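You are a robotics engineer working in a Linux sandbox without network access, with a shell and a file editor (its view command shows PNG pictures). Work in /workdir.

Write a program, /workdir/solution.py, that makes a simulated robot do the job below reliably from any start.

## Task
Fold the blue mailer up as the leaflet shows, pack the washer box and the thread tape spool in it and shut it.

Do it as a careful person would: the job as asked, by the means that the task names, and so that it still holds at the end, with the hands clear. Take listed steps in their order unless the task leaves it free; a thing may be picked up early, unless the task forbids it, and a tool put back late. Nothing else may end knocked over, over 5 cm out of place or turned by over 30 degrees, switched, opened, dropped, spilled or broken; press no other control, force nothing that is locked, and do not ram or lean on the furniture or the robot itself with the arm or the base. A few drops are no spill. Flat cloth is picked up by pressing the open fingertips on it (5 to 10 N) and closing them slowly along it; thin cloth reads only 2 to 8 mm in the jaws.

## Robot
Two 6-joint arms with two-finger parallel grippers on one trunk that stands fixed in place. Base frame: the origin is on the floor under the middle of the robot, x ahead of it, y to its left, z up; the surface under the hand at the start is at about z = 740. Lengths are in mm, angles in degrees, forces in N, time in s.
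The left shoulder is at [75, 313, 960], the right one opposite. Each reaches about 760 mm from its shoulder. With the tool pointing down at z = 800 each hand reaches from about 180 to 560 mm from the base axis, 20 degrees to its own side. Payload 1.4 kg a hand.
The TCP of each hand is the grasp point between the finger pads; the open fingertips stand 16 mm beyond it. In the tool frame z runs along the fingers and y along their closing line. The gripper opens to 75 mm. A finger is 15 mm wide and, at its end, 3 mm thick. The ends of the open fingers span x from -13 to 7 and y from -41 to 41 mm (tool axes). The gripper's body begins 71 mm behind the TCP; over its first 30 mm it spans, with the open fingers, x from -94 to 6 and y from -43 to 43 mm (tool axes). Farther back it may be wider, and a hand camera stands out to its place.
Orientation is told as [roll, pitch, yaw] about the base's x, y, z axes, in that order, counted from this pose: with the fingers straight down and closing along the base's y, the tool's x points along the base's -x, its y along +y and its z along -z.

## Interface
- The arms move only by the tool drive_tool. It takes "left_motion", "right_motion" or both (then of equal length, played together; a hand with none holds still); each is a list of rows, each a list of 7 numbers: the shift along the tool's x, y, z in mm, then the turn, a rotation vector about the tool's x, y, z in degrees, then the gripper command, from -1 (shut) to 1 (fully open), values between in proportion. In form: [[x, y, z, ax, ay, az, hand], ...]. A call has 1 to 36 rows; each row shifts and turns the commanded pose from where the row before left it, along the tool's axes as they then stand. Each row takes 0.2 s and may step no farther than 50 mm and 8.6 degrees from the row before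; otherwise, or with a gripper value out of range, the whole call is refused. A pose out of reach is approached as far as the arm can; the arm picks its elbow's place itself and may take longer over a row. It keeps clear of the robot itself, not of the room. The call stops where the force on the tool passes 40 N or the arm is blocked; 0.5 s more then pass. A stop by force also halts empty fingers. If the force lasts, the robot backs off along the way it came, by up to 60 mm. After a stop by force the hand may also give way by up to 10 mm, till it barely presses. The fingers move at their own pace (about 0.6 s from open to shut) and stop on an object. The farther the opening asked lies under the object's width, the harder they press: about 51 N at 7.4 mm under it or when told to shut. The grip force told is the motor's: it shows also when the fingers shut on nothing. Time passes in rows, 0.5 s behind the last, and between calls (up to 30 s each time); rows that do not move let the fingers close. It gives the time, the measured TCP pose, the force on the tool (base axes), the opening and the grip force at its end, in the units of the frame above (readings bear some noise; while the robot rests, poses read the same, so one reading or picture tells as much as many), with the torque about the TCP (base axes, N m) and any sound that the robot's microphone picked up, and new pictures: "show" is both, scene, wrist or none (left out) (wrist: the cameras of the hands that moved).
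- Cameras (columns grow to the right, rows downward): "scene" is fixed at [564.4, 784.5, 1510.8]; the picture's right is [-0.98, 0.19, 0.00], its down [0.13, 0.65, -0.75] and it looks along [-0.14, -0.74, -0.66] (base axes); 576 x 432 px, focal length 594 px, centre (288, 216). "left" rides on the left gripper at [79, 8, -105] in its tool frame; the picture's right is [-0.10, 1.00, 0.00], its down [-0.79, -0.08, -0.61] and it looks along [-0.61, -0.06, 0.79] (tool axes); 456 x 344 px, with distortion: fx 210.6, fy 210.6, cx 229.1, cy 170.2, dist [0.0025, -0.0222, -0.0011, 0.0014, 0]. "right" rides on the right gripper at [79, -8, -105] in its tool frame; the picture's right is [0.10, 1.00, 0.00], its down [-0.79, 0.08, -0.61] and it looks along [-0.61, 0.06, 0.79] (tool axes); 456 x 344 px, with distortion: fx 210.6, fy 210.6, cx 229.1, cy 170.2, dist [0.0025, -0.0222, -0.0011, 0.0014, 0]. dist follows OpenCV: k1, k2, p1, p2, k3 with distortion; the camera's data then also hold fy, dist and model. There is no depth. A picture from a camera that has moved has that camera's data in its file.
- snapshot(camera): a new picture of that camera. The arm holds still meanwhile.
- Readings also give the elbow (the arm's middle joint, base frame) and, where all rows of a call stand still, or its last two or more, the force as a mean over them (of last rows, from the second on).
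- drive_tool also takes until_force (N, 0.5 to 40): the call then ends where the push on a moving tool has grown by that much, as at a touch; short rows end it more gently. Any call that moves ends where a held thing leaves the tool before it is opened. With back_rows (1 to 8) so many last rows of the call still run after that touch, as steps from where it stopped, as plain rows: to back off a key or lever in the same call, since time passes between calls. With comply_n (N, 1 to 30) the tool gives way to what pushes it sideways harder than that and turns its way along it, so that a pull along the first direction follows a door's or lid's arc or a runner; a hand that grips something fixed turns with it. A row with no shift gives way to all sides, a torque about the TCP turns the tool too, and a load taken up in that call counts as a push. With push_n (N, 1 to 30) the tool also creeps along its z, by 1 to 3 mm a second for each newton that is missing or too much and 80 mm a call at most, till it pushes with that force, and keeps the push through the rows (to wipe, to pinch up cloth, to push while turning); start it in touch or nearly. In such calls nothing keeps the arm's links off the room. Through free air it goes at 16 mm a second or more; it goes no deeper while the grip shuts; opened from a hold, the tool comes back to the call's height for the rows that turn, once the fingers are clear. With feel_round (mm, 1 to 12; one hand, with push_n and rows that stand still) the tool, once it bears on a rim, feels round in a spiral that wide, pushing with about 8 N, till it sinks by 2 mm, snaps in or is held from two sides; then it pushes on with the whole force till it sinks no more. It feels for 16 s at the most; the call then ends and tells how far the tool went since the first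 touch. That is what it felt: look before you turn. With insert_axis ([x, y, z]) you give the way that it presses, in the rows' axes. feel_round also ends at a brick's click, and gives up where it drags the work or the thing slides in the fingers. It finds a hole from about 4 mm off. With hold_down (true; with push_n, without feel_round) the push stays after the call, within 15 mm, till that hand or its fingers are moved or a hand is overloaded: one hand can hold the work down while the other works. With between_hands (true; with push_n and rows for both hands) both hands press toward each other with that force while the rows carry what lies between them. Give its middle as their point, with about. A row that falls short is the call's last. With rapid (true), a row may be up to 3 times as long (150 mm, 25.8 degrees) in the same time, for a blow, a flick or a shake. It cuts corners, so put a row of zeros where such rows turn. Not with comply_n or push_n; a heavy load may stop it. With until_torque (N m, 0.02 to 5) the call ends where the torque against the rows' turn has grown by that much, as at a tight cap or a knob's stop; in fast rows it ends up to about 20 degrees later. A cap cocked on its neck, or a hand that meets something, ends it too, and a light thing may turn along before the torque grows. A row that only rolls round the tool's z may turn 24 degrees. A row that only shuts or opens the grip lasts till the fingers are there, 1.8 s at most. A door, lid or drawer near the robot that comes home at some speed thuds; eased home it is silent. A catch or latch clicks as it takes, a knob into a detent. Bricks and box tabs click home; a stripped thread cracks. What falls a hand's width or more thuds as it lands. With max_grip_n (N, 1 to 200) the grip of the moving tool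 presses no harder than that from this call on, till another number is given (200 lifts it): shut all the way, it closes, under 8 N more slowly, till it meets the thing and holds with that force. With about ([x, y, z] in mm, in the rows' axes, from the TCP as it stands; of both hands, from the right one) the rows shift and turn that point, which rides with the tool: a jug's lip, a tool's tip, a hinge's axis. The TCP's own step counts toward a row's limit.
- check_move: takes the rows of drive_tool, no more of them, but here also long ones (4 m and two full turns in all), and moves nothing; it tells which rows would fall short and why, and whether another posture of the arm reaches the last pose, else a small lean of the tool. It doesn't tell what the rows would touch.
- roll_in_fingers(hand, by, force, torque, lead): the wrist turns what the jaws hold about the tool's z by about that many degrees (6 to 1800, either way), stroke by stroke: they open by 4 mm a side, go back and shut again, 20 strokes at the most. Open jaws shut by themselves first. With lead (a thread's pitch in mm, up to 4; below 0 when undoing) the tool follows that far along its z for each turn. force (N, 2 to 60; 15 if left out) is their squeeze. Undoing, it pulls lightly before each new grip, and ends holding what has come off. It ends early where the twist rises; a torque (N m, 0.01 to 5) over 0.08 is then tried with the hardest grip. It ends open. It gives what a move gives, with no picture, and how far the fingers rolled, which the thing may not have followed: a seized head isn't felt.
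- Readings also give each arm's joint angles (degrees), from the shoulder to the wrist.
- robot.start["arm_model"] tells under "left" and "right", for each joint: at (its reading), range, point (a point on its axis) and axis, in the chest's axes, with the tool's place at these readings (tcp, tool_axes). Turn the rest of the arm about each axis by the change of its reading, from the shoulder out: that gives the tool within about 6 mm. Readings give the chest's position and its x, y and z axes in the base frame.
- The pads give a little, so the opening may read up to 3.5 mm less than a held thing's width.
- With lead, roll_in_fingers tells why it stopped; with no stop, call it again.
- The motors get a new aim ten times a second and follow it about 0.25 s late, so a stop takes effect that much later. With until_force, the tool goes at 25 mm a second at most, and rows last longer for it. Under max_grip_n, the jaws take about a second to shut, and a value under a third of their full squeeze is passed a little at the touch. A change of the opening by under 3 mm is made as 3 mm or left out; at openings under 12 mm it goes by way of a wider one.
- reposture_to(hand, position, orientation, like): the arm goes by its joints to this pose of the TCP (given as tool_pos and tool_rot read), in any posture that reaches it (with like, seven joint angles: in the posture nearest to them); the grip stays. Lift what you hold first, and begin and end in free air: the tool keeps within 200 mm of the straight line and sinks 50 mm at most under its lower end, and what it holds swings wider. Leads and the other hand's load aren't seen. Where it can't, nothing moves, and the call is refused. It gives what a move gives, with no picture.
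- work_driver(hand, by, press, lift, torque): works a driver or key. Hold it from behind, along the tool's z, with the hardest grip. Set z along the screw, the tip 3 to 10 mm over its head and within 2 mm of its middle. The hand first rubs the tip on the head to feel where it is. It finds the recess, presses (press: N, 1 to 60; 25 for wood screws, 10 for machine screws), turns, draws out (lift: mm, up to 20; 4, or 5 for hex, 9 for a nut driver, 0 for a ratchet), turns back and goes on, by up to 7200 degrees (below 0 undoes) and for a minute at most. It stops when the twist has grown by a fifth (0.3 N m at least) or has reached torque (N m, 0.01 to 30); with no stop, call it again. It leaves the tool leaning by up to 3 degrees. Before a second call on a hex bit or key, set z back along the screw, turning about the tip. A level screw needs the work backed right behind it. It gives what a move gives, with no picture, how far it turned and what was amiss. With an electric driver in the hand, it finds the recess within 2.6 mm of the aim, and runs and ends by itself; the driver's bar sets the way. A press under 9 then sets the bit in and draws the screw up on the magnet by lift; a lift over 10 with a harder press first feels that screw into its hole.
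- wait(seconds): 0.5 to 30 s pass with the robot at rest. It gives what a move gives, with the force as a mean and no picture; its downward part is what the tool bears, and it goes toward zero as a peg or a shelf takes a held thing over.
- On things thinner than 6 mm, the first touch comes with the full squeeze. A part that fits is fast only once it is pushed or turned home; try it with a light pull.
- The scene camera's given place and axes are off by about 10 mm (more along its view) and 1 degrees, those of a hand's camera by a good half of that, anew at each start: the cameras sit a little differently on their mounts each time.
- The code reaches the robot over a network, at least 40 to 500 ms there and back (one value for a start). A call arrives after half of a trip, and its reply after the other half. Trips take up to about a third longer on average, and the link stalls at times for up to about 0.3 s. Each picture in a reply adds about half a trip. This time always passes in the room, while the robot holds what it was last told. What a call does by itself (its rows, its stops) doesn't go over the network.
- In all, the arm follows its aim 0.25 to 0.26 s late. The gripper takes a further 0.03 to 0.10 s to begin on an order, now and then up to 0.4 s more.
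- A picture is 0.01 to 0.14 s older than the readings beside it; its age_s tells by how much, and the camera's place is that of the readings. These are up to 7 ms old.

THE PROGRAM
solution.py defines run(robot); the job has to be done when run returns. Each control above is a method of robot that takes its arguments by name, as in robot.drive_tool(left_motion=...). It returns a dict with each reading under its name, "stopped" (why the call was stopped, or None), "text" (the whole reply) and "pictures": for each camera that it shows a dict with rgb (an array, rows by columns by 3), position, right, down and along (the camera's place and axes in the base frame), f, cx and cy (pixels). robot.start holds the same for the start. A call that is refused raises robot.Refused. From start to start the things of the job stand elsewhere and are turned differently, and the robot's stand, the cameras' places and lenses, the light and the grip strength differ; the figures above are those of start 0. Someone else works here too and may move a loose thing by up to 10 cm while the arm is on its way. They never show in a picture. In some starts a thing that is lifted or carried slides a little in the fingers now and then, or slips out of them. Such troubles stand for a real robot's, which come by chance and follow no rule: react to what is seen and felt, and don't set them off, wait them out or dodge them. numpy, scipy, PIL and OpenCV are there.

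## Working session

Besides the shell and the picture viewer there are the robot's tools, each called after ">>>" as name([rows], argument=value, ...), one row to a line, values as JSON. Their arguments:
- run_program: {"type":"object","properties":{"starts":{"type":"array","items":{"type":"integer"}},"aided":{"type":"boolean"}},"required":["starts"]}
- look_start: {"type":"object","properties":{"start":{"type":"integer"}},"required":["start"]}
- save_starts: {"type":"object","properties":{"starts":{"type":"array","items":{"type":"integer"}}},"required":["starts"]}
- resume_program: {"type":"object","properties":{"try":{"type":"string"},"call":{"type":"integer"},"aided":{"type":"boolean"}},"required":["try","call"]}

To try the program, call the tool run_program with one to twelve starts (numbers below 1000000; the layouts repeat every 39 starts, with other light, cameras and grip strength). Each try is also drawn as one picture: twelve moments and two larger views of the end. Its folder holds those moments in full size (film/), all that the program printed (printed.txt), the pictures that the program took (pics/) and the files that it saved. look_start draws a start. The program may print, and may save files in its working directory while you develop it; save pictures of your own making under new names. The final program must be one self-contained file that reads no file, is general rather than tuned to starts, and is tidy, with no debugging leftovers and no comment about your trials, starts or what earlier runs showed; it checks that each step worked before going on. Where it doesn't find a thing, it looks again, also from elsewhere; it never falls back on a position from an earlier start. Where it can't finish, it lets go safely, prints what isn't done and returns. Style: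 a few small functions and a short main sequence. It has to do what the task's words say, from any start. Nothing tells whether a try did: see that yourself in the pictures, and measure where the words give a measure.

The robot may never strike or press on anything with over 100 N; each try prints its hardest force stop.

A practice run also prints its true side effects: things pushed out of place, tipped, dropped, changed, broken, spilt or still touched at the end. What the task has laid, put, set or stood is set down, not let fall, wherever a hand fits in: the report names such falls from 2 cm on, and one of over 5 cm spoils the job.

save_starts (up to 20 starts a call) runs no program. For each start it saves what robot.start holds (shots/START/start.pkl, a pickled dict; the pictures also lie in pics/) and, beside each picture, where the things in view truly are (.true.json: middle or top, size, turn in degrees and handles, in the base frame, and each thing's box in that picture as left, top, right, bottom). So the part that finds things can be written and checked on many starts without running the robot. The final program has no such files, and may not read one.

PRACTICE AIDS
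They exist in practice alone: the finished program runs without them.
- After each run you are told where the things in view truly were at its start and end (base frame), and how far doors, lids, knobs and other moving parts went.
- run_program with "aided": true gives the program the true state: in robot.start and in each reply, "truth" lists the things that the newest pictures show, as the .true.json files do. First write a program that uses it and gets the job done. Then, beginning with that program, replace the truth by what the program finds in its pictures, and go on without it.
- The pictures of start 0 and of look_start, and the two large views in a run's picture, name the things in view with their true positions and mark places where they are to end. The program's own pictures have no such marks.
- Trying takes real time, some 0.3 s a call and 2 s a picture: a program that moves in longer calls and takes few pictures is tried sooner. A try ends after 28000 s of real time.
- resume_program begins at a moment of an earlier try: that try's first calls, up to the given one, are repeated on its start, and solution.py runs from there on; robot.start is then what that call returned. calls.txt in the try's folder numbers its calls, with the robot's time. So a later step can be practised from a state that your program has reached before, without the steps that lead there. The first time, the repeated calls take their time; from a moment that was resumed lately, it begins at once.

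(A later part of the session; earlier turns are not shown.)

View /workdir/tmp/a.png

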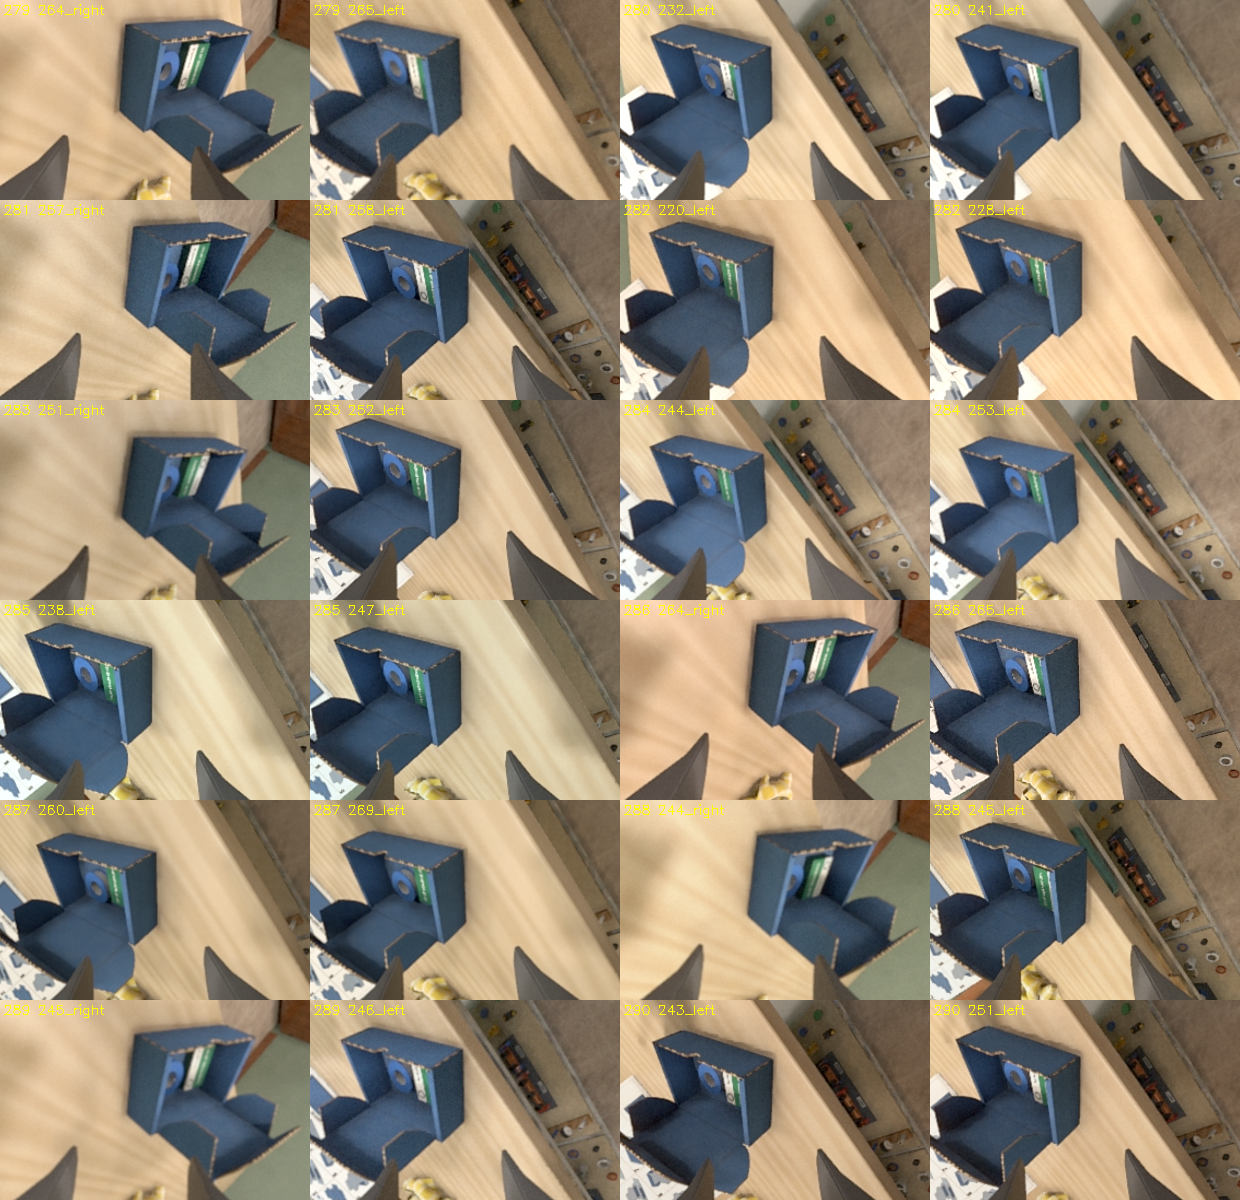

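>>> run_program(starts=[291,292,293,294,295,296,297,298,299,300,301,302], aided=false)

```text
start 291: the program ran to its end; ended at 712 s after 223 calls; force stops 0; side effects: none; picture: runs/085_start291/film.png
truly, at the start (base frame, mm): blue mailer middle [421.0, -96.0, 741.0], turned -135.0 degrees; washer box middle [581.0, 189.0, 749.0], turned 152.0 degrees; blue mailer inside top [424.0, -99.0, 743.0], turned -135.0 degrees; thread tape spool middle [665.0, 78.0, 748.0], turned 45.0 degrees; blue mailer right front ear middle [287.0, -115.0, 741.0], turned to -0.0 degrees (shut 90.0, open 0.0); blue mailer right outer wall middle [338.0, -179.0, 741.0], turned to -0.0 degrees (shut 90.0, open 0.0); blue mailer right wall top middle [315.0, -202.0, 741.0], turned to 0.0 degrees (shut 90.0, open 0.0); blue mailer front wall middle [363.0, -37.0, 741.0], turned to 0.0 degrees (shut 90.0, open 0.0); blue mailer right inner wall middle [293.0, -224.0, 741.0], turned to 0.0 degrees (shut 90.0, open 0.0); blue mailer right back ear middle [402.0, -230.0, 741.0], turned to 0.0 degrees (shut 90.0, open 0.0); blue mailer back wall middle [480.0, -155.0, 741.0], turned to -0.0 degrees (shut 90.0, open 0.0); blue mailer left front ear middle [440.0, 39.0, 741.0], turned to -0.0 degrees (shut 90.0, open 0.0); blue mailer left outer wall middle [504.0, -13.0, 741.0], turned to -0.0 degrees (shut 90.0, open 0.0); blue mailer right lid wing middle [468.0, -282.0, 741.0], turned to 0.0 degrees (shut 90.0, open 0.0); blue mailer lid middle [537.0, -212.0, 741.0], turned to -0.0 degrees (shut 90.0, open 0.0); blue mailer left back ear middle [556.0, -77.0, 741.0], turned to 0.0 degrees (shut 90.0, open 0.0)
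truly, at the end (base frame, mm): blue mailer right wall top middle [367.0, -108.0, 799.0], turned to 93.0 degrees (shut 90.0, open 0.0); blue mailer left wall top middle [388.0, 61.0, 799.0], turned to 92.3 degrees (shut 90.0, open 0.0); blue mailer right outer wall middle [367.0, -112.0, 771.0], turned to 89.5 degrees (shut 90.0, open 0.0); blue mailer right inner wall middle [367.0, -104.0, 771.0], turned to 86.2 degrees (shut 90.0, open 0.0); blue mailer right lid wing middle [369.0, -99.0, 776.0], turned to 94.3 degrees (shut 90.0, open 0.0); blue mailer left outer wall middle [388.0, 64.0, 771.0], turned to 89.5 degrees (shut 90.0, open 0.0); blue mailer left lid wing middle [388.0, 52.0, 776.0], turned to 90.5 degrees (shut 90.0, open 0.0); blue mailer left inner wall middle [388.0, 57.0, 771.0], turned to 87.0 degrees (shut 90.0, open 0.0); blue mailer lid middle [378.0, -24.0, 797.0], turned to 91.3 degrees (shut 90.0, open 0.0); blue mailer front wall middle [323.0, -17.0, 770.0], turned to 89.2 degrees (shut 90.0, open 0.0); blue mailer back wall middle [430.0, -30.0, 771.0], turned to 91.2 degrees (shut 90.0, open 0.0); leaflet middle [731.0, -406.0, 873.0], turned -135.0 degrees
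truly, parts that move: blue mailer right front ear turns from 90 (shut) to 0 (open) degrees: -0 at the start, -3.9 to 156.1 on the way, 89.5 at the end; blue mailer right outer wall turns from 90 (shut) to 0 (open) degrees: -0 at the start, -1 to 90.5 on the way, 89.5 at the end; blue mailer right wall top turns from 90 (shut) to 0 (open) degrees: 0 at the start, 0 to 99.3 on the way, 93 at the end; blue mailer front wall turns from 90 (shut) to 0 (open) degrees: 0 at the start, 0 to 137.6 on the way, 89.2 at the end; blue mailer right inner wall turns from 90 (shut) to 0 (open) degrees: 0 at the start, 0 to 98.7 on the way, 86.2 at the end; blue mailer right back ear turns from 90 (shut) to 0 (open) degrees: 0 at the start, -3.6 to 151.6 on the way, 89.5 at the end; blue mailer back wall turns from 90 (shut) to 0 (open) degrees: -0 at the start, -0 to 137.5 on the way, 91.2 at the end; blue mailer left front ear turns from 90 (shut) to 0 (open) degrees: -0 at the start, -3.9 to 145.8 on the way, 89.5 at the end
The mailer is folded, packed and shut.

start 292: the program ran to its end; ended at 625 s after 222 calls; force stops 0; side effects: none; picture: runs/085_start292/film.png
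truly, at the start (base frame, mm): blue mailer middle [378.0, -156.0, 741.0], turned -104.0 degrees; washer box middle [542.0, 63.0, 749.0], turned 133.0 degrees; blue mailer inside top [381.0, -157.0, 743.0], turned -104.0 degrees; thread tape spool middle [667.0, 50.0, 748.0], turned 38.0 degrees; blue mailer right outer wall middle [348.0, -270.0, 741.0], turned to -0.0 degrees (shut 90.0, open 0.0); blue mailer right wall top middle [340.0, -302.0, 741.0], turned to 0.0 degrees (shut 90.0, open 0.0); blue mailer right inner wall middle [333.0, -332.0, 741.0], turned to 0.0 degrees (shut 90.0, open 0.0); blue mailer right back ear middle [430.0, -282.0, 741.0], turned to 0.0 degrees (shut 90.0, open 0.0); blue mailer right front ear middle [272.0, -241.0, 741.0], turned to -0.0 degrees (shut 90.0, open 0.0); blue mailer back wall middle [458.0, -177.0, 741.0], turned to -0.0 degrees (shut 90.0, open 0.0); blue mailer front wall middle [298.0, -136.0, 741.0], turned to 0.0 degrees (shut 90.0, open 0.0); blue mailer right lid wing middle [513.0, -292.0, 741.0], turned to 0.0 degrees (shut 90.0, open 0.0); blue mailer lid middle [537.0, -197.0, 741.0], turned to -0.0 degrees (shut 90.0, open 0.0); blue mailer left outer wall middle [407.0, -43.0, 741.0], turned to -0.0 degrees (shut 90.0, open 0.0); blue mailer left back ear middle [484.0, -71.0, 741.0], turned to 0.0 degrees (shut 90.0, open 0.0); blue mailer left front ear middle [325.0, -31.0, 741.0], turned to -0.0 degrees (shut 90.0, open 0.0)
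truly, at the end (base frame, mm): blue mailer left wall top middle [396.0, -2.0, 799.0], turned to 92.3 degrees (shut 90.0, open 0.0); blue mailer right wall top middle [358.0, -168.0, 799.0], turned to 92.8 degrees (shut 90.0, open 0.0); blue mailer left outer wall middle [397.0, 1.0, 771.0], turned to 89.5 degrees (shut 90.0, open 0.0); blue mailer left inner wall middle [395.0, -6.0, 771.0], turned to 87.0 degrees (shut 90.0, open 0.0); blue mailer left lid wing middle [395.0, -11.0, 776.0], turned to 92.9 degrees (shut 90.0, open 0.0); blue mailer right outer wall middle [357.0, -172.0, 771.0], turned to 89.5 degrees (shut 90.0, open 0.0); blue mailer right inner wall middle [359.0, -165.0, 771.0], turned to 86.5 degrees (shut 90.0, open 0.0); blue mailer right lid wing middle [361.0, -158.0, 776.0], turned to 95.6 degrees (shut 90.0, open 0.0); blue mailer lid middle [378.0, -85.0, 797.0], turned to 91.4 degrees (shut 90.0, open 0.0); blue mailer front wall middle [324.0, -73.0, 770.0], turned to 89.3 degrees (shut 90.0, open 0.0); blue mailer back wall middle [429.0, -97.0, 771.0], turned to 91.1 degrees (shut 90.0, open 0.0)
truly, parts that move: blue mailer right outer wall turns from 90 (shut) to 0 (open) degrees: -0 at the start, -0.1 to 90.4 on the way, 89.5 at the end; blue mailer right wall top turns from 90 (shut) to 0 (open) degrees: 0 at the start, 0 to 99.2 on the way, 92.8 at the end; blue mailer right inner wall turns from 90 (shut) to 0 (open) degrees: 0 at the start, 0 to 109.1 on the way, 86.5 at the end; blue mailer right back ear turns from 90 (shut) to 0 (open) degrees: 0 at the start, -3.5 to 150.6 on the way, 89.5 at the end; blue mailer right front ear turns from 90 (shut) to 0 (open) degrees: -0 at the start, -5.3 to 152.5 on the way, 89.5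 at the end; blue mailer back wall turns from 90 (shut) to 0 (open) degrees: -0 at the start, -0 to 137 on the way, 91.1 at the end; blue mailer front wall turns from 90 (shut) to 0 (open) degrees: 0 at the start, 0 to 138.6 on the way, 89.3 at the end; blue mailer right lid wing turns from 90 (shut) to 0 (open) degrees: 0 at the start, -1.1 to 162.8 on the way, 95.6 at the end
The mailer is folded, packed and shut.

start 293: the program ran to its end; ended at 682 s after 210 calls; force stops 0; side effects: none; picture: runs/085_start293/film.png
truly, at the start (base frame, mm): blue mailer middle [359.0, -55.0, 741.0], turned -130.0 degrees; washer box middle [575.0, 137.0, 749.0], turned -140.0 degrees; blue mailer inside top [362.0, -57.0, 743.0], turned -130.0 degrees; thread tape spool middle [627.0, 17.0, 748.0], turned 41.0 degrees; blue mailer left front ear middle [367.0, 81.0, 741.0], turned to -0.0 degrees (shut 90.0, open 0.0); blue mailer right outer wall middle [283.0, -144.0, 741.0], turned to -0.0 degrees (shut 90.0, open 0.0); blue mailer right wall top middle [262.0, -169.0, 741.0], turned to 0.0 degrees (shut 90.0, open 0.0); blue mailer right back ear middle [351.0, -190.0, 741.0], turned to 0.0 degrees (shut 90.0, open 0.0); blue mailer right front ear middle [226.0, -85.0, 741.0], turned to -0.0 degrees (shut 90.0, open 0.0); blue mailer right inner wall middle [242.0, -193.0, 741.0], turned to 0.0 degrees (shut 90.0, open 0.0); blue mailer left inner wall middle [476.0, 84.0, 741.0], turned to 0.0 degrees (shut 90.0, open 0.0); blue mailer left wall top middle [456.0, 60.0, 741.0], turned to 0.0 degrees (shut 90.0, open 0.0); blue mailer front wall middle [296.0, -1.0, 741.0], turned to -0.0 degrees (shut 90.0, open 0.0); blue mailer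 back wall middle [422.0, -108.0, 741.0], turned to -0.0 degrees (shut 90.0, open 0.0); blue mailer left outer wall middle [435.0, 35.0, 741.0], turned to -0.0 degrees (shut 90.0, open 0.0); blue mailer right lid wing middle [421.0, -236.0, 741.0], turned to 0.0 degrees (shut 90.0, open 0.0)
truly, at the end (base frame, mm): blue mailer left wall top middle [370.0, 64.0, 799.0], turned to 92.1 degrees (shut 90.0, open 0.0); blue mailer right wall top middle [345.0, -105.0, 799.0], turned to 92.7 degrees (shut 90.0, open 0.0); blue mailer left outer wall middle [371.0, 67.0, 771.0], turned to 89.5 degrees (shut 90.0, open 0.0); blue mailer right outer wall middle [345.0, -108.0, 771.0], turned to 89.5 degrees (shut 90.0, open 0.0); blue mailer left inner wall middle [370.0, 60.0, 771.0], turned to 87.2 degrees (shut 90.0, open 0.0); blue mailer left lid wing middle [370.0, 54.0, 776.0], turned to 93.3 degrees (shut 90.0, open 0.0); blue mailer right inner wall middle [346.0, -101.0, 771.0], turned to 86.6 degrees (shut 90.0, open 0.0); blue mailer right lid wing middle [347.0, -95.0, 776.0], turned to 93.2 degrees (shut 90.0, open 0.0); blue mailer lid middle [358.0, -20.0, 797.0], turned to 91.4 degrees (shut 90.0, open 0.0); blue mailer front wall middle [304.0, -12.0, 770.0], turned to 89.3 degrees (shut 90.0, open 0.0); blue mailer back wall middle [411.0, -28.0, 771.0], turned to 91.1 degrees (shut 90.0, open 0.0); leaflet middle [721.0, -403.0, 873.0], turned -130.0 degrees
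truly, parts that move: blue mailer left front ear turns from 90 (shut) to 0 (open) degrees: -0 at the start, -3.6 to 147.1 on the way, 89.5 at the end; blue mailer right outer wall turns from 90 (shut) to 0 (open) degrees: -0 at the start, -1 to 90.5 on the way, 89.5 at the end; blue mailer right wall top turns from 90 (shut) to 0 (open) degrees: 0 at the start, 0 to 98.3 on the way, 92.7 at the end; blue mailer right back ear turns from 90 (shut) to 0 (open) degrees: 0 at the start, -3.7 to 148.6 on the way, 89.5 at the end; blue mailer right front ear turns from 90 (shut) to 0 (open) degrees: -0 at the start, -3.6 to 162.3 on the way, 89.5 at the end; blue mailer right inner wall turns from 90 (shut) to 0 (open) degrees: 0 at the start, 0 to 111.3 on the way, 86.6 at the end; blue mailer left inner wall turns from 90 (shut) to 0 (open) degrees: 0 at the start, 0 to 111.5 on the way, 87.2 at the end; blue mailer left wall top turns from 90 (shut) to 0 (open) degrees: 0 at the start, 0 to 92.9 on the way, 92.1 at the end
The mailer is folded, packed and shut.

start 294: the program ran to its end; ended at 634 s after 234 calls; force stops 0; side effects: none; picture: runs/085_start294/film.png
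truly, at the start (base frame, mm): blue mailer middle [360.0, -64.0, 741.0], turned -157.0 degrees; washer box middle [484.0, 232.0, 749.0], turned 34.0 degrees; blue mailer inside top [361.0, -68.0, 743.0], turned -157.0 degrees; thread tape spool middle [549.0, 150.0, 748.0], turned 56.0 degrees; blue mailer right outer wall middle [252.0, -110.0, 741.0], turned to -0.0 degrees (shut 90.0, open 0.0); blue mailer right wall top middle [222.0, -123.0, 741.0], turned to 0.0 degrees (shut 90.0, open 0.0); blue mailer right front ear middle [228.0, -32.0, 741.0], turned to -0.0 degrees (shut 90.0, open 0.0); blue mailer right inner wall middle [193.0, -135.0, 741.0], turned to 0.0 degrees (shut 90.0, open 0.0); blue mailer right back ear middle [292.0, -182.0, 741.0], turned to 0.0 degrees (shut 90.0, open 0.0); blue mailer front wall middle [327.0, 12.0, 741.0], turned to 0.0 degrees (shut 90.0, open 0.0); blue mailer back wall middle [392.0, -141.0, 741.0], turned to -0.0 degrees (shut 90.0, open 0.0); blue mailer right lid wing middle [334.0, -254.0, 741.0], turned to 0.0 degrees (shut 90.0, open 0.0); blue mailer lid middle [424.0, -216.0, 741.0], turned to -0.0 degrees (shut 90.0, open 0.0); blue mailer left outer wall middle [468.0, -18.0, 741.0], turned to -0.0 degrees (shut 90.0, open 0.0); blue mailer left front ear middle [428.0, 53.0, 741.0], turned to -0.0 degrees (shut 90.0, open 0.0); blue mailer left back ear middle [492.0, -97.0, 741.0], turned to 0.0 degrees (shut 90.0, open 0.0)
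truly, at the end (base frame, mm): blue mailer left wall top middle [395.0, 137.0, 799.0], turned to 91.5 degrees (shut 90.0, open 0.0); blue mailer right wall top middle [403.0, -34.0, 799.0], turned to 92.9 degrees (shut 90.0, open 0.0); blue mailer left outer wall middle [394.0, 140.0, 771.0], turned to 89.5 degrees (shut 90.0, open 0.0); blue mailer right outer wall middle [403.0, -37.0, 771.0], turned to 89.5 degrees (shut 90.0, open 0.0); blue mailer left inner wall middle [395.0, 133.0, 771.0], turned to 87.8 degrees (shut 90.0, open 0.0); blue mailer left lid wing middle [396.0, 127.0, 776.0], turned to 93.9 degrees (shut 90.0, open 0.0); blue mailer right inner wall middle [403.0, -30.0, 771.0], turned to 86.4 degrees (shut 90.0, open 0.0); blue mailer right lid wing middle [403.0, -24.0, 776.0], turned to 94.9 degrees (shut 90.0, open 0.0); blue mailer lid middle [399.0, 52.0, 797.0], turned to 91.3 degrees (shut 90.0, open 0.0); blue mailer front wall middle [344.0, 49.0, 770.0], turned to 89.2 degrees (shut 90.0, open 0.0); blue mailer back wall middle [452.0, 54.0, 771.0], turned to 91.2 degrees (shut 90.0, open 0.0); leaflet middle [644.0, -318.0, 873.0], turned -127.0 degrees
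truly, parts that move: blue mailer right outer wall turns from 90 (shut) to 0 (open) degrees: -0 at the start, -0.1 to 90.4 on the way, 89.5 at the end; blue mailer right wall top turns from 90 (shut) to 0 (open) degrees: 0 at the start, -0.1 to 99.5 on the way, 92.9 at the end; blue mailer right front ear turns from 90 (shut) to 0 (open) degrees: -0 at the start, -4.8 to 149.1 on the way, 89.5 at the end; blue mailer right inner wall turns from 90 (shut) to 0 (open) degrees: 0 at the start, 0 to 106.1 on the way, 86.4 at the end; blue mailer right back ear turns from 90 (shut) to 0 (open) degrees: 0 at the start, -3.7 to 152.5 on the way, 89.5 at the end; blue mailer front wall turns from 90 (shut) to 0 (open) degrees: 0 at the start, 0 to 138.2 on the way, 89.2 at the end; blue mailer back wall turns from 90 (shut) to 0 (open) degrees: -0 at the start, -0 to 137.7 on the way, 91.2 at the end; blue mailer right lid wing turns from 90 (shut) to 0 (open) degrees: 0 at the start, -2.4 to 161.7 on the way, 94.9 at the end
The mailer is folded, packed and shut.

start 295: the program ran to its end; ended at 719 s after 227 calls; force stops 0; side effects: none; picture: runs/085_start295/film.png
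truly, at the start (base frame, mm): blue mailer middle [244.0, -131.0, 741.0], turned -135.0 degrees; washer box middle [404.0, 137.0, 749.0], turned 151.0 degrees; blue mailer inside top [247.0, -134.0, 743.0], turned -135.0 degrees; thread tape spool middle [488.0, 42.0, 748.0], turned 45.0 degrees; blue mailer back wall middle [303.0, -190.0, 741.0], turned to -0.0 degrees (shut 90.0, open 0.0); blue mailer lid middle [361.0, -248.0, 741.0], turned to -0.0 degrees (shut 90.0, open 0.0); blue mailer right lid wing middle [292.0, -317.0, 741.0], turned to 0.0 degrees (shut 90.0, open 0.0); blue mailer left lid wing middle [430.0, -179.0, 741.0], turned to 0.0 degrees (shut 90.0, open 0.0); blue mailer right back ear middle [225.0, -266.0, 741.0], turned to 0.0 degrees (shut 90.0, open 0.0); blue mailer tuck flap middle [415.0, -302.0, 741.0], turned to -0.0 degrees (shut 90.0, open 0.0); blue mailer left back ear middle [379.0, -112.0, 741.0], turned to 0.0 degrees (shut 90.0, open 0.0); blue mailer right outer wall middle [161.0, -214.0, 741.0], turned to -0.0 degrees (shut 90.0, open 0.0); blue mailer left outer wall middle [327.0, -48.0, 741.0], turned to -0.0 degrees (shut 90.0, open 0.0); blue mailer right wall top middle [138.0, -237.0, 741.0], turned to 0.0 degrees (shut 90.0, open 0.0); blue mailer left wall top middle [350.0, -25.0, 741.0], turned to 0.0 degrees (shut 90.0, open 0.0); blue mailer front wall middle [186.0, -73.0, 741.0], turned to 0.0 degrees (shut 90.0, open 0.0)
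truly, at the end (base frame, mm): blue mailer right wall top middle [393.0, -68.0, 799.0], turned to 93.0 degrees (shut 90.0, open 0.0); blue mailer left wall top middle [404.0, 102.0, 799.0], turned to 92.7 degrees (shut 90.0, open 0.0); blue mailer right outer wall middle [393.0, -72.0, 771.0], turned to 89.5 degrees (shut 90.0, open 0.0); blue mailer left outer wall middle [404.0, 105.0, 771.0], turned to 89.5 degrees (shut 90.0, open 0.0); blue mailer right inner wall middle [393.0, -65.0, 771.0], turned to 86.3 degrees (shut 90.0, open 0.0); blue mailer right lid wing middle [394.0, -58.0, 776.0], turned to 95.1 degrees (shut 90.0, open 0.0); blue mailer left inner wall middle [403.0, 98.0, 771.0], turned to 86.6 degrees (shut 90.0, open 0.0); blue mailer left lid wing middle [404.0, 91.0, 776.0], turned to 95.7 degrees (shut 90.0, open 0.0); blue mailer lid middle [399.0, 17.0, 797.0], turned to 91.3 degrees (shut 90.0, open 0.0); blue mailer front wall middle [344.0, 20.0, 770.0], turned to 89.2 degrees (shut 90.0, open 0.0); blue mailer back wall middle [451.0, 13.0, 771.0], turned to 91.2 degrees (shut 90.0, open 0.0); leaflet middle [554.0, -441.0, 873.0], turned -135.0 degrees; yellow dish towel middle [692.0, -43.0, 769.0], its own corners [[734.0, -161.0, 746.0], [697.0, -60.0, 741.0], [670.0, 46.0, 741.0], [757.0, -21.0, 741.0]], 16% lying open
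truly, parts that move: blue mailer back wall turns from 90 (shut) to 0 (open) degrees: -0 at the start, -0 to 137.7 on the way, 91.2 at the end; blue mailer lid turns from 90 (shut) to 0 (open) degrees: -0 at the start, -1.5 to 91.3 on the way, 91.3 at the end; blue mailer right lid wing turns from 90 (shut) to 0 (open) degrees: 0 at the start, -1.1 to 161.3 on the way, 95.1 at the end; blue mailer left lid wing turns from 90 (shut) to 0 (open) degrees: 0 at the start, -1.2 to 162 on the way, 95.7 at the end; blue mailer right back ear turns from 90 (shut) to 0 (open) degrees: 0 at the start, -4.2 to 152.1 on the way, 89.5 at the end; blue mailer tuck flap turns from 90 (shut) to 0 (open) degrees: -0 at the start, -1.3 to 119 on the way, 88.2 at the end; blue mailer left back ear turns from 90 (shut) to 0 (open) degrees: 0 at the start, -1.2 to 150.9 on the way, 89.5 at the end; blue mailer right outer wall turns from 90 (shut) to 0 (open) degrees: -0 at the start, -0 to 90.4 on the way, 89.5 at the end
The mailer is folded, packed and shut.

start 296: the program ran to its end; ended at 648 s after 226 calls; force stops 0; side effects: none; picture: runs/085_start296/film.png
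truly, at the start (base frame, mm): blue mailer middle [378.0, 15.0, 741.0], turned -136.0 degrees; washer box middle [581.0, 195.0, 749.0], turned -99.0 degrees; blue mailer inside top [381.0, 12.0, 743.0], turned -136.0 degrees; thread tape spool middle [658.0, 96.0, 748.0], turned 23.0 degrees; blue mailer right outer wall middle [294.0, -67.0, 741.0], turned to -0.0 degrees (shut 90.0, open 0.0); blue mailer right wall top middle [270.0, -89.0, 741.0], turned to 0.0 degrees (shut 90.0, open 0.0); blue mailer right inner wall middle [248.0, -111.0, 741.0], turned to 0.0 degrees (shut 90.0, open 0.0); blue mailer right front ear middle [243.0, -2.0, 741.0], turned to -0.0 degrees (shut 90.0, open 0.0); blue mailer left front ear middle [399.0, 149.0, 741.0], turned to -0.0 degrees (shut 90.0, open 0.0); blue mailer right back ear middle [357.0, -119.0, 741.0], turned to 0.0 degrees (shut 90.0, open 0.0); blue mailer front wall middle [320.0, 75.0, 741.0], turned to -0.0 degrees (shut 90.0, open 0.0); blue mailer left outer wall middle [462.0, 97.0, 741.0], turned to -0.0 degrees (shut 90.0, open 0.0); blue mailer back wall middle [436.0, -44.0, 741.0], turned to -0.0 degrees (shut 90.0, open 0.0); blue mailer left wall top middle [486.0, 120.0, 741.0], turned to 0.0 degrees (shut 90.0, open 0.0); blue mailer left inner wall middle [508.0, 142.0, 741.0], turned to 0.0 degrees (shut 90.0, open 0.0); blue mailer right lid wing middle [422.0, -172.0, 741.0], turned to 0.0 degrees (shut 90.0, open 0.0)
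truly, at the end (base frame, mm): blue mailer right wall top middle [401.0, -85.0, 799.0], turned to 92.9 degrees (shut 90.0, open 0.0); blue mailer left wall top middle [409.0, 86.0, 799.0], turned to 92.5 degrees (shut 90.0, open 0.0); blue mailer right outer wall middle [401.0, -88.0, 771.0], turned to 89.5 degrees (shut 90.0, open 0.0); blue mailer right inner wall middle [401.0, -81.0, 771.0], turned to 86.4 degrees (shut 90.0, open 0.0); blue mailer right lid wing middle [402.0, -74.0, 776.0], turned to 95.6 degrees (shut 90.0, open 0.0); blue mailer left outer wall middle [409.0, 89.0, 771.0], turned to 89.5 degrees (shut 90.0, open 0.0); blue mailer left inner wall middle [409.0, 82.0, 771.0], turned to 86.8 degrees (shut 90.0, open 0.0); blue mailer left lid wing middle [409.0, 77.0, 776.0], turned to 92.0 degrees (shut 90.0, open 0.0); blue mailer lid middle [405.0, 0.0, 797.0], turned to 91.3 degrees (shut 90.0, open 0.0); blue mailer front wall middle [351.0, 3.0, 770.0], turned to 89.2 degrees (shut 90.0, open 0.0); leaflet middle [674.0, -344.0, 873.0], turned -116.0 degrees
truly, parts that move: blue mailer right outer wall turns from 90 (shut) to 0 (open) degrees: -0 at the start, -0 to 90.4 on the way, 89.5 at the end; blue mailer right wall top turns from 90 (shut) to 0 (open) degrees: 0 at the start, 0 to 98.6 on the way, 92.9 at the end; blue mailer right inner wall turns from 90 (shut) to 0 (open) degrees: 0 at the start, 0 to 102.3 on the way, 86.4 at the end; blue mailer right front ear turns from 90 (shut) to 0 (open) degrees: -0 at the start, -4.5 to 152.1 on the way, 89.5 at the end; blue mailer left front ear turns from 90 (shut) to 0 (open) degrees: -0 at the start, -4.5 to 149.1 on the way, 89.5 at the end; blue mailer right back ear turns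 from 90 (shut) to 0 (open) degrees: 0 at the start, -3.6 to 155.5 on the way, 89.5 at the end; blue mailer front wall turns from 90 (shut) to 0 (open) degrees: -0 at the start, -0 to 138 on the way, 89.2 at the end; blue mailer left outer wall turns from 90 (shut) to 0 (open) degrees: -0 at the start, -0 to 90.4 on the way, 89.5 at the end
The mailer is folded, packed and shut.

start 297: the program ran to its end; ended at 655 s after 242 calls; force stops 0; side effects: none; picture: runs/085_start297/film.png
truly, at the start (base frame, mm): blue mailer middle [295.0, -96.0, 741.0], turned -130.0 degrees; washer box middle [470.0, 124.0, 749.0], turned 88.0 degrees; blue mailer inside top [298.0, -99.0, 743.0], turned -130.0 degrees; thread tape spool middle [530.0, -3.0, 748.0], turned 36.0 degrees; blue mailer back wall middle [358.0, -150.0, 741.0], turned to -0.0 degrees (shut 90.0, open 0.0); blue mailer right back ear middle [286.0, -232.0, 741.0], turned to 0.0 degrees (shut 90.0, open 0.0); blue mailer right outer wall middle [219.0, -186.0, 741.0], turned to -0.0 degrees (shut 90.0, open 0.0); blue mailer front wall middle [232.0, -43.0, 741.0], turned to 0.0 degrees (shut 90.0, open 0.0); blue mailer right wall top middle [198.0, -210.0, 741.0], turned to 0.0 degrees (shut 90.0, open 0.0); blue mailer lid middle [420.0, -203.0, 741.0], turned to -0.0 degrees (shut 90.0, open 0.0); blue mailer right front ear middle [162.0, -126.0, 741.0], turned to -0.0 degrees (shut 90.0, open 0.0); blue mailer left back ear middle [427.0, -67.0, 741.0], turned to 0.0 degrees (shut 90.0, open 0.0); blue mailer left outer wall middle [371.0, -7.0, 741.0], turned to -0.0 degrees (shut 90.0, open 0.0); blue mailer right lid wing middle [357.0, -278.0, 741.0], turned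 to 0.0 degrees (shut 90.0, open 0.0); blue mailer right inner wall middle [177.0, -234.0, 741.0], turned to 0.0 degrees (shut 90.0, open 0.0); blue mailer left front ear middle [303.0, 39.0, 741.0], turned to -0.0 degrees (shut 90.0, open 0.0)
truly, at the end (base frame, mm): blue mailer left wall top middle [404.0, 86.0, 799.0], turned to 92.7 degrees (shut 90.0, open 0.0); blue mailer right wall top middle [395.0, -84.0, 799.0], turned to 93.1 degrees (shut 90.0, open 0.0); blue mailer left outer wall middle [404.0, 90.0, 771.0], turned to 89.5 degrees (shut 90.0, open 0.0); blue mailer right outer wall middle [395.0, -87.0, 771.0], turned to 89.5 degrees (shut 90.0, open 0.0); blue mailer left inner wall middle [404.0, 83.0, 771.0], turned to 86.6 degrees (shut 90.0, open 0.0); blue mailer left lid wing middle [404.0, 77.0, 776.0], turned to 94.4 degrees (shut 90.0, open 0.0); blue mailer right inner wall middle [395.0, -80.0, 771.0], turned to 86.2 degrees (shut 90.0, open 0.0); blue mailer right lid wing middle [397.0, -74.0, 776.0], turned to 94.2 degrees (shut 90.0, open 0.0); blue mailer lid middle [400.0, 1.0, 797.0], turned to 91.4 degrees (shut 90.0, open 0.0); blue mailer front wall middle [345.0, 4.0, 770.0], turned to 89.3 degrees (shut 90.0, open 0.0); blue mailer back wall middle [453.0, -1.0, 771.0], turned to 91.1 degrees (shut 90.0, open 0.0); leaflet middle [573.0, -447.0, 873.0], turned -154.0 degrees; yellow dish towel middle [727.0, -79.0, 769.0], its own corners [[770.0, -197.0, 746.0], [733.0, -95.0, 741.0], [706.0, 11.0, 741.0], [792.0, -57.0, 741.0]], 16% lying open
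truly, parts that move: blue mailer back wall turns from 90 (shut) to 0 (open) degrees: -0 at the start, -0 to 137.6 on the way, 91.1 at the end; blue mailer right back ear turns from 90 (shut) to 0 (open) degrees: 0 at the start, -5.6 to 153.7 on the way, 89.5 at the end; blue mailer right outer wall turns from 90 (shut) to 0 (open) degrees: -0 at the start, -0 to 90.4 on the way, 89.5 at the end; blue mailer front wall turns from 90 (shut) to 0 (open) degrees: 0 at the start, 0 to 137.9 on the way, 89.3 at the end; blue mailer right wall top turns from 90 (shut) to 0 (open) degrees: 0 at the start, -0.2 to 99.3 on the way, 93.1 at the end; blue mailer lid turns from 90 (shut) to 0 (open) degrees: -0 at the start, -1.4 to 91.4 on the way, 91.4 at the end; blue mailer right front ear turns from 90 (shut) to 0 (open) degrees: -0 at the start, -4.3 to 155.3 on the way, 89.5 at the end; blue mailer left back ear turns from 90 (shut) to 0 (open) degrees: 0 at the start, -1.2 to 155.7 on the way, 89.5 at the end
The mailer is folded, packed and shut.

start 298: the program ran to its end; ended at 675 s after 231 calls; force stops 0; side effects: none; picture: runs/085_start298/film.png
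truly, at the start (base frame, mm): blue mailer middle [386.0, -27.0, 741.0], turned -100.0 degrees; washer box middle [524.0, 260.0, 749.0], turned 74.0 degrees; blue mailer inside top [390.0, -28.0, 743.0], turned -100.0 degrees; thread tape spool middle [589.0, 122.0, 748.0], turned 12.0 degrees; blue mailer right front ear middle [287.0, -119.0, 741.0], turned to -0.0 degrees (shut 90.0, open 0.0); blue mailer right outer wall middle [365.0, -143.0, 741.0], turned to -0.0 degrees (shut 90.0, open 0.0); blue mailer front wall middle [305.0, -12.0, 741.0], turned to 0.0 degrees (shut 90.0, open 0.0); blue mailer right wall top middle [359.0, -175.0, 741.0], turned to 0.0 degrees (shut 90.0, open 0.0); blue mailer right inner wall middle [354.0, -206.0, 741.0], turned to 0.0 degrees (shut 90.0, open 0.0); blue mailer right back ear middle [447.0, -149.0, 741.0], turned to 0.0 degrees (shut 90.0, open 0.0); blue mailer back wall middle [468.0, -42.0, 741.0], turned to -0.0 degrees (shut 90.0, open 0.0); blue mailer left front ear middle [326.0, 94.0, 741.0], turned to -0.0 degrees (shut 90.0, open 0.0); blue mailer left outer wall middle [408.0, 88.0, 741.0], turned to -0.0 degrees (shut 90.0, open 0.0); blue mailer right lid wing middle [531.0, -153.0, 741.0], turned to 0.0 degrees (shut 90.0, open 0.0); blue mailer lid middle [548.0, -57.0, 741.0], turned to -0.0 degrees (shut 90.0, open 0.0); blue mailer left back ear middle [486.0, 65.0, 741.0], turned to 0.0 degrees (shut 90.0, open 0.0)
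truly, at the end (base frame, mm): blue mailer right wall top middle [387.0, -81.0, 799.0], turned to 92.8 degrees (shut 90.0, open 0.0); blue mailer left wall top middle [399.0, 89.0, 799.0], turned to 92.5 degrees (shut 90.0, open 0.0); blue mailer right outer wall middle [386.0, -85.0, 771.0], turned to 89.5 degrees (shut 90.0, open 0.0); blue mailer right inner wall middle [387.0, -77.0, 771.0], turned to 86.5 degrees (shut 90.0, open 0.0); blue mailer right lid wing middle [388.0, -71.0, 776.0], turned to 94.6 degrees (shut 90.0, open 0.0); blue mailer left outer wall middle [399.0, 92.0, 771.0], turned to 89.5 degrees (shut 90.0, open 0.0); blue mailer left inner wall middle [398.0, 85.0, 771.0], turned to 86.8 degrees (shut 90.0, open 0.0); blue mailer left lid wing middle [399.0, 79.0, 776.0], turned to 94.5 degrees (shut 90.0, open 0.0); blue mailer lid middle [393.0, 4.0, 797.0], turned to 91.4 degrees (shut 90.0, open 0.0); blue mailer front wall middle [338.0, 8.0, 770.0], turned to 89.3 degrees (shut 90.0, open 0.0); leaflet middle [718.0, -296.0, 873.0], turned -119.0 degrees
truly, parts that move: blue mailer right front ear turns from 90 (shut) to 0 (open) degrees: -0 at the start, -4.8 to 156.8 on the way, 89.5 at the end; blue mailer right outer wall turns from 90 (shut) to 0 (open) degrees: -0 at the start, -0.1 to 90.4 on the way, 89.5 at the end; blue mailer front wall turns from 90 (shut) to 0 (open) degrees: 0 at the start, 0 to 138.2 on the way, 89.3 at the end; blue mailer right wall top turns from 90 (shut) to 0 (open) degrees: 0 at the start, -0.2 to 96.3 on the way, 92.8 at the end; blue mailer right inner wall turns from 90 (shut) to 0 (open) degrees: 0 at the start, 0 to 106.4 on the way, 86.5 at the end; blue mailer right back ear turns from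 90 (shut) to 0 (open) degrees: 0 at the start, -3.6 to 151.6 on the way, 89.5 at the end; blue mailer back wall turns from 90 (shut) to 0 (open) degrees: -0 at the start, -0 to 137.3 on the way, 91.1 at the end; blue mailer left front ear turns from 90 (shut) to 0 (open) degrees: -0 at the start, -4.8 to 148.6 on the way, 89.5 at the end
The mailer is folded, packed and shut.

start 299: the program ran to its end; ended at 692 s after 237 calls; force stops 0; side effects: none; picture: runs/085_start299/film.png
truly, at the start (base frame, mm): blue mailer middle [530.0, 16.0, 741.0], turned 140.0 degrees; washer box middle [545.0, 233.0, 749.0], turned 72.0 degrees; blue mailer inside top [527.0, 13.0, 743.0], turned 140.0 degrees; thread tape spool middle [647.0, 142.0, 748.0], turned 33.0 degrees; blue mailer right lid wing middle [349.0, -49.0, 741.0], turned to 0.0 degrees (shut 90.0, open 0.0); blue mailer right back ear middle [394.0, 22.0, 741.0], turned to 0.0 degrees (shut 90.0, open 0.0); blue mailer tuck flap middle [375.0, -171.0, 741.0], turned to -0.0 degrees (shut 90.0, open 0.0); blue mailer lid middle [425.0, -111.0, 741.0], turned to -0.0 degrees (shut 90.0, open 0.0); blue mailer right inner wall middle [390.0, 132.0, 741.0], turned to 0.0 degrees (shut 90.0, open 0.0); blue mailer back wall middle [477.0, -48.0, 741.0], turned to -0.0 degrees (shut 90.0, open 0.0); blue mailer right wall top middle [414.0, 111.0, 741.0], turned to 0.0 degrees (shut 90.0, open 0.0); blue mailer right outer wall middle [439.0, 91.0, 741.0], turned to -0.0 degrees (shut 90.0, open 0.0); blue mailer right front ear middle [498.0, 148.0, 741.0], turned to -0.0 degrees (shut 90.0, open 0.0); blue mailer left lid wing middle [500.0, -174.0, 741.0], turned to 0.0 degrees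 (shut 90.0, open 0.0); blue mailer left back ear middle [561.0, -117.0, 741.0], turned to 0.0 degrees (shut 90.0, open 0.0); blue mailer front wall middle [583.0, 79.0, 741.0], turned to 0.0 degrees (shut 90.0, open 0.0)
truly, at the end (base frame, mm): blue mailer right wall top middle [394.0, -98.0, 799.0], turned to 92.9 degrees (shut 90.0, open 0.0); blue mailer left wall top middle [416.0, 71.0, 799.0], turned to 93.0 degrees (shut 90.0, open 0.0); blue mailer right outer wall middle [393.0, -102.0, 771.0], turned to 89.5 degrees (shut 90.0, open 0.0); blue mailer right inner wall middle [394.0, -94.0, 771.0], turned to 86.4 degrees (shut 90.0, open 0.0); blue mailer right lid wing middle [396.0, -89.0, 776.0], turned to 94.0 degrees (shut 90.0, open 0.0); blue mailer left outer wall middle [416.0, 74.0, 771.0], turned to 89.5 degrees (shut 90.0, open 0.0); blue mailer left inner wall middle [415.0, 67.0, 771.0], turned to 86.3 degrees (shut 90.0, open 0.0); blue mailer left lid wing middle [415.0, 61.0, 776.0], turned to 93.4 degrees (shut 90.0, open 0.0); blue mailer lid middle [405.0, -14.0, 797.0], turned to 91.5 degrees (shut 90.0, open 0.0); blue mailer front wall middle [351.0, -7.0, 770.0], turned to 89.4 degrees (shut 90.0, open 0.0); blue mailer back wall middle [458.0, -21.0, 771.0], turned to 91.1 degrees (shut 90.0, open 0.0); leaflet middle [743.0, -311.0, 873.0], turned -136.0 degrees
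truly, parts that move: blue mailer right lid wing turns from 90 (shut) to 0 (open) degrees: 0 at the start, -2.2 to 159.5 on the way, 94 at the end; blue mailer right back ear turns from 90 (shut) to 0 (open) degrees: 0 at the start, -3.8 to 153.6 on the way, 89.5 at the end; blue mailer tuck flap turns from 90 (shut) to 0 (open) degrees: -0 at the start, -1.2 to 116.3 on the way, 88.1 at the end; blue mailer lid turns from 90 (shut) to 0 (open) degrees: -0 at the start, -1.8 to 91.5 on the way, 91.5 at the end; blue mailer right inner wall turns from 90 (shut) to 0 (open) degrees: 0 at the start, 0 to 99 on the way, 86.4 at the end; blue mailer back wall turns from 90 (shut) to 0 (open) degrees: -0 at the start, -0 to 137.5 on the way, 91.1 at the end; blue mailer right wall top turns from 90 (shut) to 0 (open) degrees: 0 at the start, -0.2 to 99.3 on the way, 92.9 at the end; blue mailer right outer wall turns from 90 (shut) to 0 (open) degrees: -0 at the start, -0 to 90.4 on the way, 89.5 at the end
The mailer is folded, packed and shut.

start 300: the program ran to its end; ended at 675 s after 230 calls; force stops 0; side effects: none; picture: runs/085_start300/film.png
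truly, at the start (base frame, mm): blue mailer middle [294.0, -46.0, 741.0], turned -122.0 degrees; washer box middle [424.0, 176.0, 749.0], turned 146.0 degrees; blue mailer inside top [298.0, -48.0, 743.0], turned -122.0 degrees; thread tape spool middle [514.0, 58.0, 748.0], turned 58.0 degrees; blue mailer back wall middle [365.0, -90.0, 741.0], turned to -0.0 degrees (shut 90.0, open 0.0); blue mailer left front ear middle [283.0, 90.0, 741.0], turned to -0.0 degrees (shut 90.0, open 0.0); blue mailer right back ear middle [306.0, -181.0, 741.0], turned to 0.0 degrees (shut 90.0, open 0.0); blue mailer left wall top middle [374.0, 81.0, 741.0], turned to 0.0 degrees (shut 90.0, open 0.0); blue mailer left inner wall middle [391.0, 108.0, 741.0], turned to 0.0 degrees (shut 90.0, open 0.0); blue mailer left outer wall middle [357.0, 54.0, 741.0], turned to -0.0 degrees (shut 90.0, open 0.0); blue mailer right outer wall middle [232.0, -145.0, 741.0], turned to -0.0 degrees (shut 90.0, open 0.0); blue mailer lid middle [434.0, -133.0, 741.0], turned to -0.0 degrees (shut 90.0, open 0.0); blue mailer right wall top middle [215.0, -173.0, 741.0], turned to 0.0 degrees (shut 90.0, open 0.0); blue mailer right lid wing middle [382.0, -217.0, 741.0], turned to 0.0 degrees (shut 90.0, open 0.0); blue mailer front wall middle [224.0, -2.0, 741.0], turned to 0.0 degrees (shut 90.0, open 0.0); blue mailer left back ear middle [421.0, 3.0, 741.0], turned to 0.0 degrees (shut 90.0, open 0.0)
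truly, at the end (base frame, mm): blue mailer left wall top middle [394.0, 94.0, 799.0], turned to 92.4 degrees (shut 90.0, open 0.0); blue mailer right wall top middle [388.0, -76.0, 799.0], turned to 92.8 degrees (shut 90.0, open 0.0); blue mailer left outer wall middle [394.0, 97.0, 771.0], turned to 89.5 degrees (shut 90.0, open 0.0); blue mailer right outer wall middle [388.0, -80.0, 771.0], turned to 89.5 degrees (shut 90.0, open 0.0); blue mailer left inner wall middle [393.0, 90.0, 771.0], turned to 86.9 degrees (shut 90.0, open 0.0); blue mailer left lid wing middle [394.0, 85.0, 776.0], turned to 93.6 degrees (shut 90.0, open 0.0); blue mailer right inner wall middle [389.0, -72.0, 771.0], turned to 86.5 degrees (shut 90.0, open 0.0); blue mailer right lid wing middle [389.0, -66.0, 776.0], turned to 95.3 degrees (shut 90.0, open 0.0); blue mailer lid middle [391.0, 9.0, 797.0], turned to 91.2 degrees (shut 90.0, open 0.0); blue mailer front wall middle [337.0, 11.0, 770.0], turned to 89.1 degrees (shut 90.0, open 0.0); leaflet middle [579.0, -471.0, 873.0], turned -125.0 degrees; yellow dish towel middle [692.0, -43.0, 769.0], its own corners [[734.0, -161.0, 746.0], [697.0, -59.0, 741.0], [670.0, 46.0, 741.0], [757.0, -21.0, 741.0]], 16% lying open
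truly, parts that move: blue mailer back wall turns from 90 (shut) to 0 (open) degrees: -0 at the start, -0 to 137.4 on the way, 91.3 at the end; blue mailer left front ear turns from 90 (shut) to 0 (open) degrees: -0 at the start, -4.5 to 144.7 on the way, 89.5 at the end; blue mailer right back ear turns from 90 (shut) to 0 (open) degrees: 0 at the start, -3.6 to 151.2 on the way, 89.5 at the end; blue mailer left wall top turns from 90 (shut) to 0 (open) degrees: 0 at the start, -0.2 to 94.2 on the way, 92.4 at the end; blue mailer left inner wall turns from 90 (shut) to 0 (open) degrees: 0 at the start, 0 to 109.7 on the way, 86.9 at the end; blue mailer left outer wall turns from 90 (shut) to 0 (open) degrees: -0 at the start, -0 to 90.5 on the way, 89.5 at the end; blue mailer right outer wall turns from 90 (shut) to 0 (open) degrees: -0 at the start, -0.8 to 90.4 on the way, 89.5 at the end; blue mailer lid turns from 90 (shut) to 0 (open) degrees: -0 at the start, -1.4 to 91.3 on the way, 91.2 at the end
The mailer is folded, packed and shut.

start 301: the program ran to its end; ended at 666 s after 227 calls; force stops 0; side effects: none; picture: runs/085_start301/film.png
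truly, at the start (base frame, mm): blue mailer middle [277.0, -183.0, 741.0], turned -124.0 degrees; washer box middle [420.0, 78.0, 749.0], turned 25.0 degrees; blue mailer inside top [280.0, -185.0, 743.0], turned -124.0 degrees; thread tape spool middle [492.0, 35.0, 748.0], turned 24.0 degrees; blue mailer back wall middle [346.0, -229.0, 741.0], turned to -0.0 degrees (shut 90.0, open 0.0); blue mailer right back ear middle [285.0, -318.0, 741.0], turned to 0.0 degrees (shut 90.0, open 0.0); blue mailer right outer wall middle [212.0, -280.0, 741.0], turned to -0.0 degrees (shut 90.0, open 0.0); blue mailer lid middle [414.0, -274.0, 741.0], turned to -0.0 degrees (shut 90.0, open 0.0); blue mailer right lid wing middle [360.0, -356.0, 741.0], turned to 0.0 degrees (shut 90.0, open 0.0); blue mailer right wall top middle [194.0, -307.0, 741.0], turned to 0.0 degrees (shut 90.0, open 0.0); blue mailer front wall middle [208.0, -137.0, 741.0], turned to 0.0 degrees (shut 90.0, open 0.0); blue mailer right inner wall middle [176.0, -334.0, 741.0], turned to 0.0 degrees (shut 90.0, open 0.0); blue mailer left back ear middle [405.0, -137.0, 741.0], turned to 0.0 degrees (shut 90.0, open 0.0); blue mailer right front ear middle [149.0, -228.0, 741.0], turned to -0.0 degrees (shut 90.0, open 0.0); blue mailer left outer wall middle [342.0, -85.0, 741.0], turned to -0.0 degrees (shut 90.0, open 0.0); blue mailer left lid wing middle [469.0, -192.0, 741.0], turned to 0.0 degrees (shut 90.0, open 0.0)
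truly, at the end (base frame, mm): blue mailer right wall top middle [393.0, -84.0, 799.0], turned to 92.9 degrees (shut 90.0, open 0.0); blue mailer left wall top middle [402.0, 86.0, 799.0], turned to 92.6 degrees (shut 90.0, open 0.0); blue mailer right outer wall middle [393.0, -88.0, 771.0], turned to 89.5 degrees (shut 90.0, open 0.0); blue mailer left outer wall middle [402.0, 89.0, 771.0], turned to 89.5 degrees (shut 90.0, open 0.0); blue mailer right inner wall middle [394.0, -81.0, 771.0], turned to 86.4 degrees (shut 90.0, open 0.0); blue mailer right lid wing middle [395.0, -74.0, 776.0], turned to 95.6 degrees (shut 90.0, open 0.0); blue mailer left inner wall middle [402.0, 82.0, 771.0], turned to 86.6 degrees (shut 90.0, open 0.0); blue mailer left lid wing middle [402.0, 76.0, 776.0], turned to 93.6 degrees (shut 90.0, open 0.0); blue mailer lid middle [398.0, 1.0, 797.0], turned to 91.3 degrees (shut 90.0, open 0.0); blue mailer front wall middle [343.0, 3.0, 770.0], turned to 89.2 degrees (shut 90.0, open 0.0); blue mailer back wall middle [451.0, -2.0, 771.0], turned to 91.2 degrees (shut 90.0, open 0.0); leaflet middle [579.0, -442.0, 873.0], turned -139.0 degrees; yellow dish towel middle [692.0, -43.0, 769.0], its own corners [[734.0, -161.0, 746.0], [697.0, -59.0, 741.0], [670.0, 46.0, 741.0], [757.0, -21.0, 741.0]], 16% lying open
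truly, parts that move: blue mailer back wall turns from 90 (shut) to 0 (open) degrees: -0 at the start, -0 to 137.4 on the way, 91.2 at the end; blue mailer right back ear turns from 90 (shut) to 0 (open) degrees: 0 at the start, -3.9 to 153.5 on the way, 89.5 at the end; blue mailer right outer wall turns from 90 (shut) to 0 (open) degrees: -0 at the start, -0 to 90.4 on the way, 89.5 at the end; blue mailer lid turns from 90 (shut) to 0 (open) degrees: -0 at the start, -1.2 to 91.3 on the way, 91.3 at the end; blue mailer right lid wing turns from 90 (shut) to 0 (open) degrees: 0 at the start, -2.1 to 164.8 on the way, 95.6 at the end; blue mailer right wall top turns from 90 (shut) to 0 (open) degrees: 0 at the start, -0.2 to 99.3 on the way, 92.9 at the end; blue mailer front wall turns from 90 (shut) to 0 (open) degrees: 0 at the start, 0 to 137.7 on the way, 89.2 at the end; blue mailer right inner wall turns from 90 (shut) to 0 (open) degrees: 0 at the start, 0 to 97.7 on the way, 86.4 at the end
The mailer is folded, packed and shut.

start 302: the program ran to its end; ended at 689 s after 244 calls; force stops 0; side effects: none; picture: runs/085_start302/film.png
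truly, at the start (base frame, mm): blue mailer middle [482.0, -197.0, 741.0], turned -167.0 degrees; washer box middle [586.0, 65.0, 749.0], turned 23.0 degrees; blue mailer inside top [483.0, -201.0, 743.0], turned -167.0 degrees; thread tape spool middle [645.0, -26.0, 748.0], turned 52.0 degrees; blue mailer right inner wall middle [305.0, -239.0, 741.0], turned to 0.0 degrees (shut 90.0, open 0.0); blue mailer right wall top middle [336.0, -231.0, 741.0], turned to 0.0 degrees (shut 90.0, open 0.0); blue mailer right outer wall middle [368.0, -224.0, 741.0], turned to -0.0 degrees (shut 90.0, open 0.0); blue mailer right back ear middle [395.0, -301.0, 741.0], turned to 0.0 degrees (shut 90.0, open 0.0); blue mailer right front ear middle [357.0, -142.0, 741.0], turned to -0.0 degrees (shut 90.0, open 0.0); blue mailer right lid wing middle [425.0, -380.0, 741.0], turned to 0.0 degrees (shut 90.0, open 0.0); blue mailer back wall middle [501.0, -278.0, 741.0], turned to -0.0 degrees (shut 90.0, open 0.0); blue mailer front wall middle [463.0, -116.0, 741.0], turned to 0.0 degrees (shut 90.0, open 0.0); blue mailer lid middle [520.0, -357.0, 741.0], turned to -0.0 degrees (shut 90.0, open 0.0); blue mailer left outer wall middle [596.0, -169.0, 741.0], turned to -0.0 degrees (shut 90.0, open 0.0); blue mailer left back ear middle [607.0, -251.0, 741.0], turned to 0.0 degrees (shut 90.0, open 0.0); blue mailer left front ear middle [569.0, -92.0, 741.0], turned to -0.0 degrees (shut 90.0, open 0.0)
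truly, at the end (base frame, mm): blue mailer right wall top middle [401.0, -161.0, 799.0], turned to 92.8 degrees (shut 90.0, open 0.0); blue mailer left wall top middle [423.0, 8.0, 799.0], turned to 92.6 degrees (shut 90.0, open 0.0); blue mailer right outer wall middle [400.0, -164.0, 771.0], turned to 89.5 degrees (shut 90.0, open 0.0); blue mailer right inner wall middle [401.0, -157.0, 771.0], turned to 86.5 degrees (shut 90.0, open 0.0); blue mailer right lid wing middle [403.0, -151.0, 776.0], turned to 95.8 degrees (shut 90.0, open 0.0); blue mailer left outer wall middle [424.0, 11.0, 771.0], turned to 89.5 degrees (shut 90.0, open 0.0); blue mailer left inner wall middle [423.0, 4.0, 771.0], turned to 86.7 degrees (shut 90.0, open 0.0); blue mailer left lid wing middle [423.0, -2.0, 776.0], turned to 96.3 degrees (shut 90.0, open 0.0); blue mailer lid middle [412.0, -76.0, 797.0], turned to 91.4 degrees (shut 90.0, open 0.0); blue mailer front wall middle [358.0, -69.0, 770.0], turned to 89.3 degrees (shut 90.0, open 0.0)
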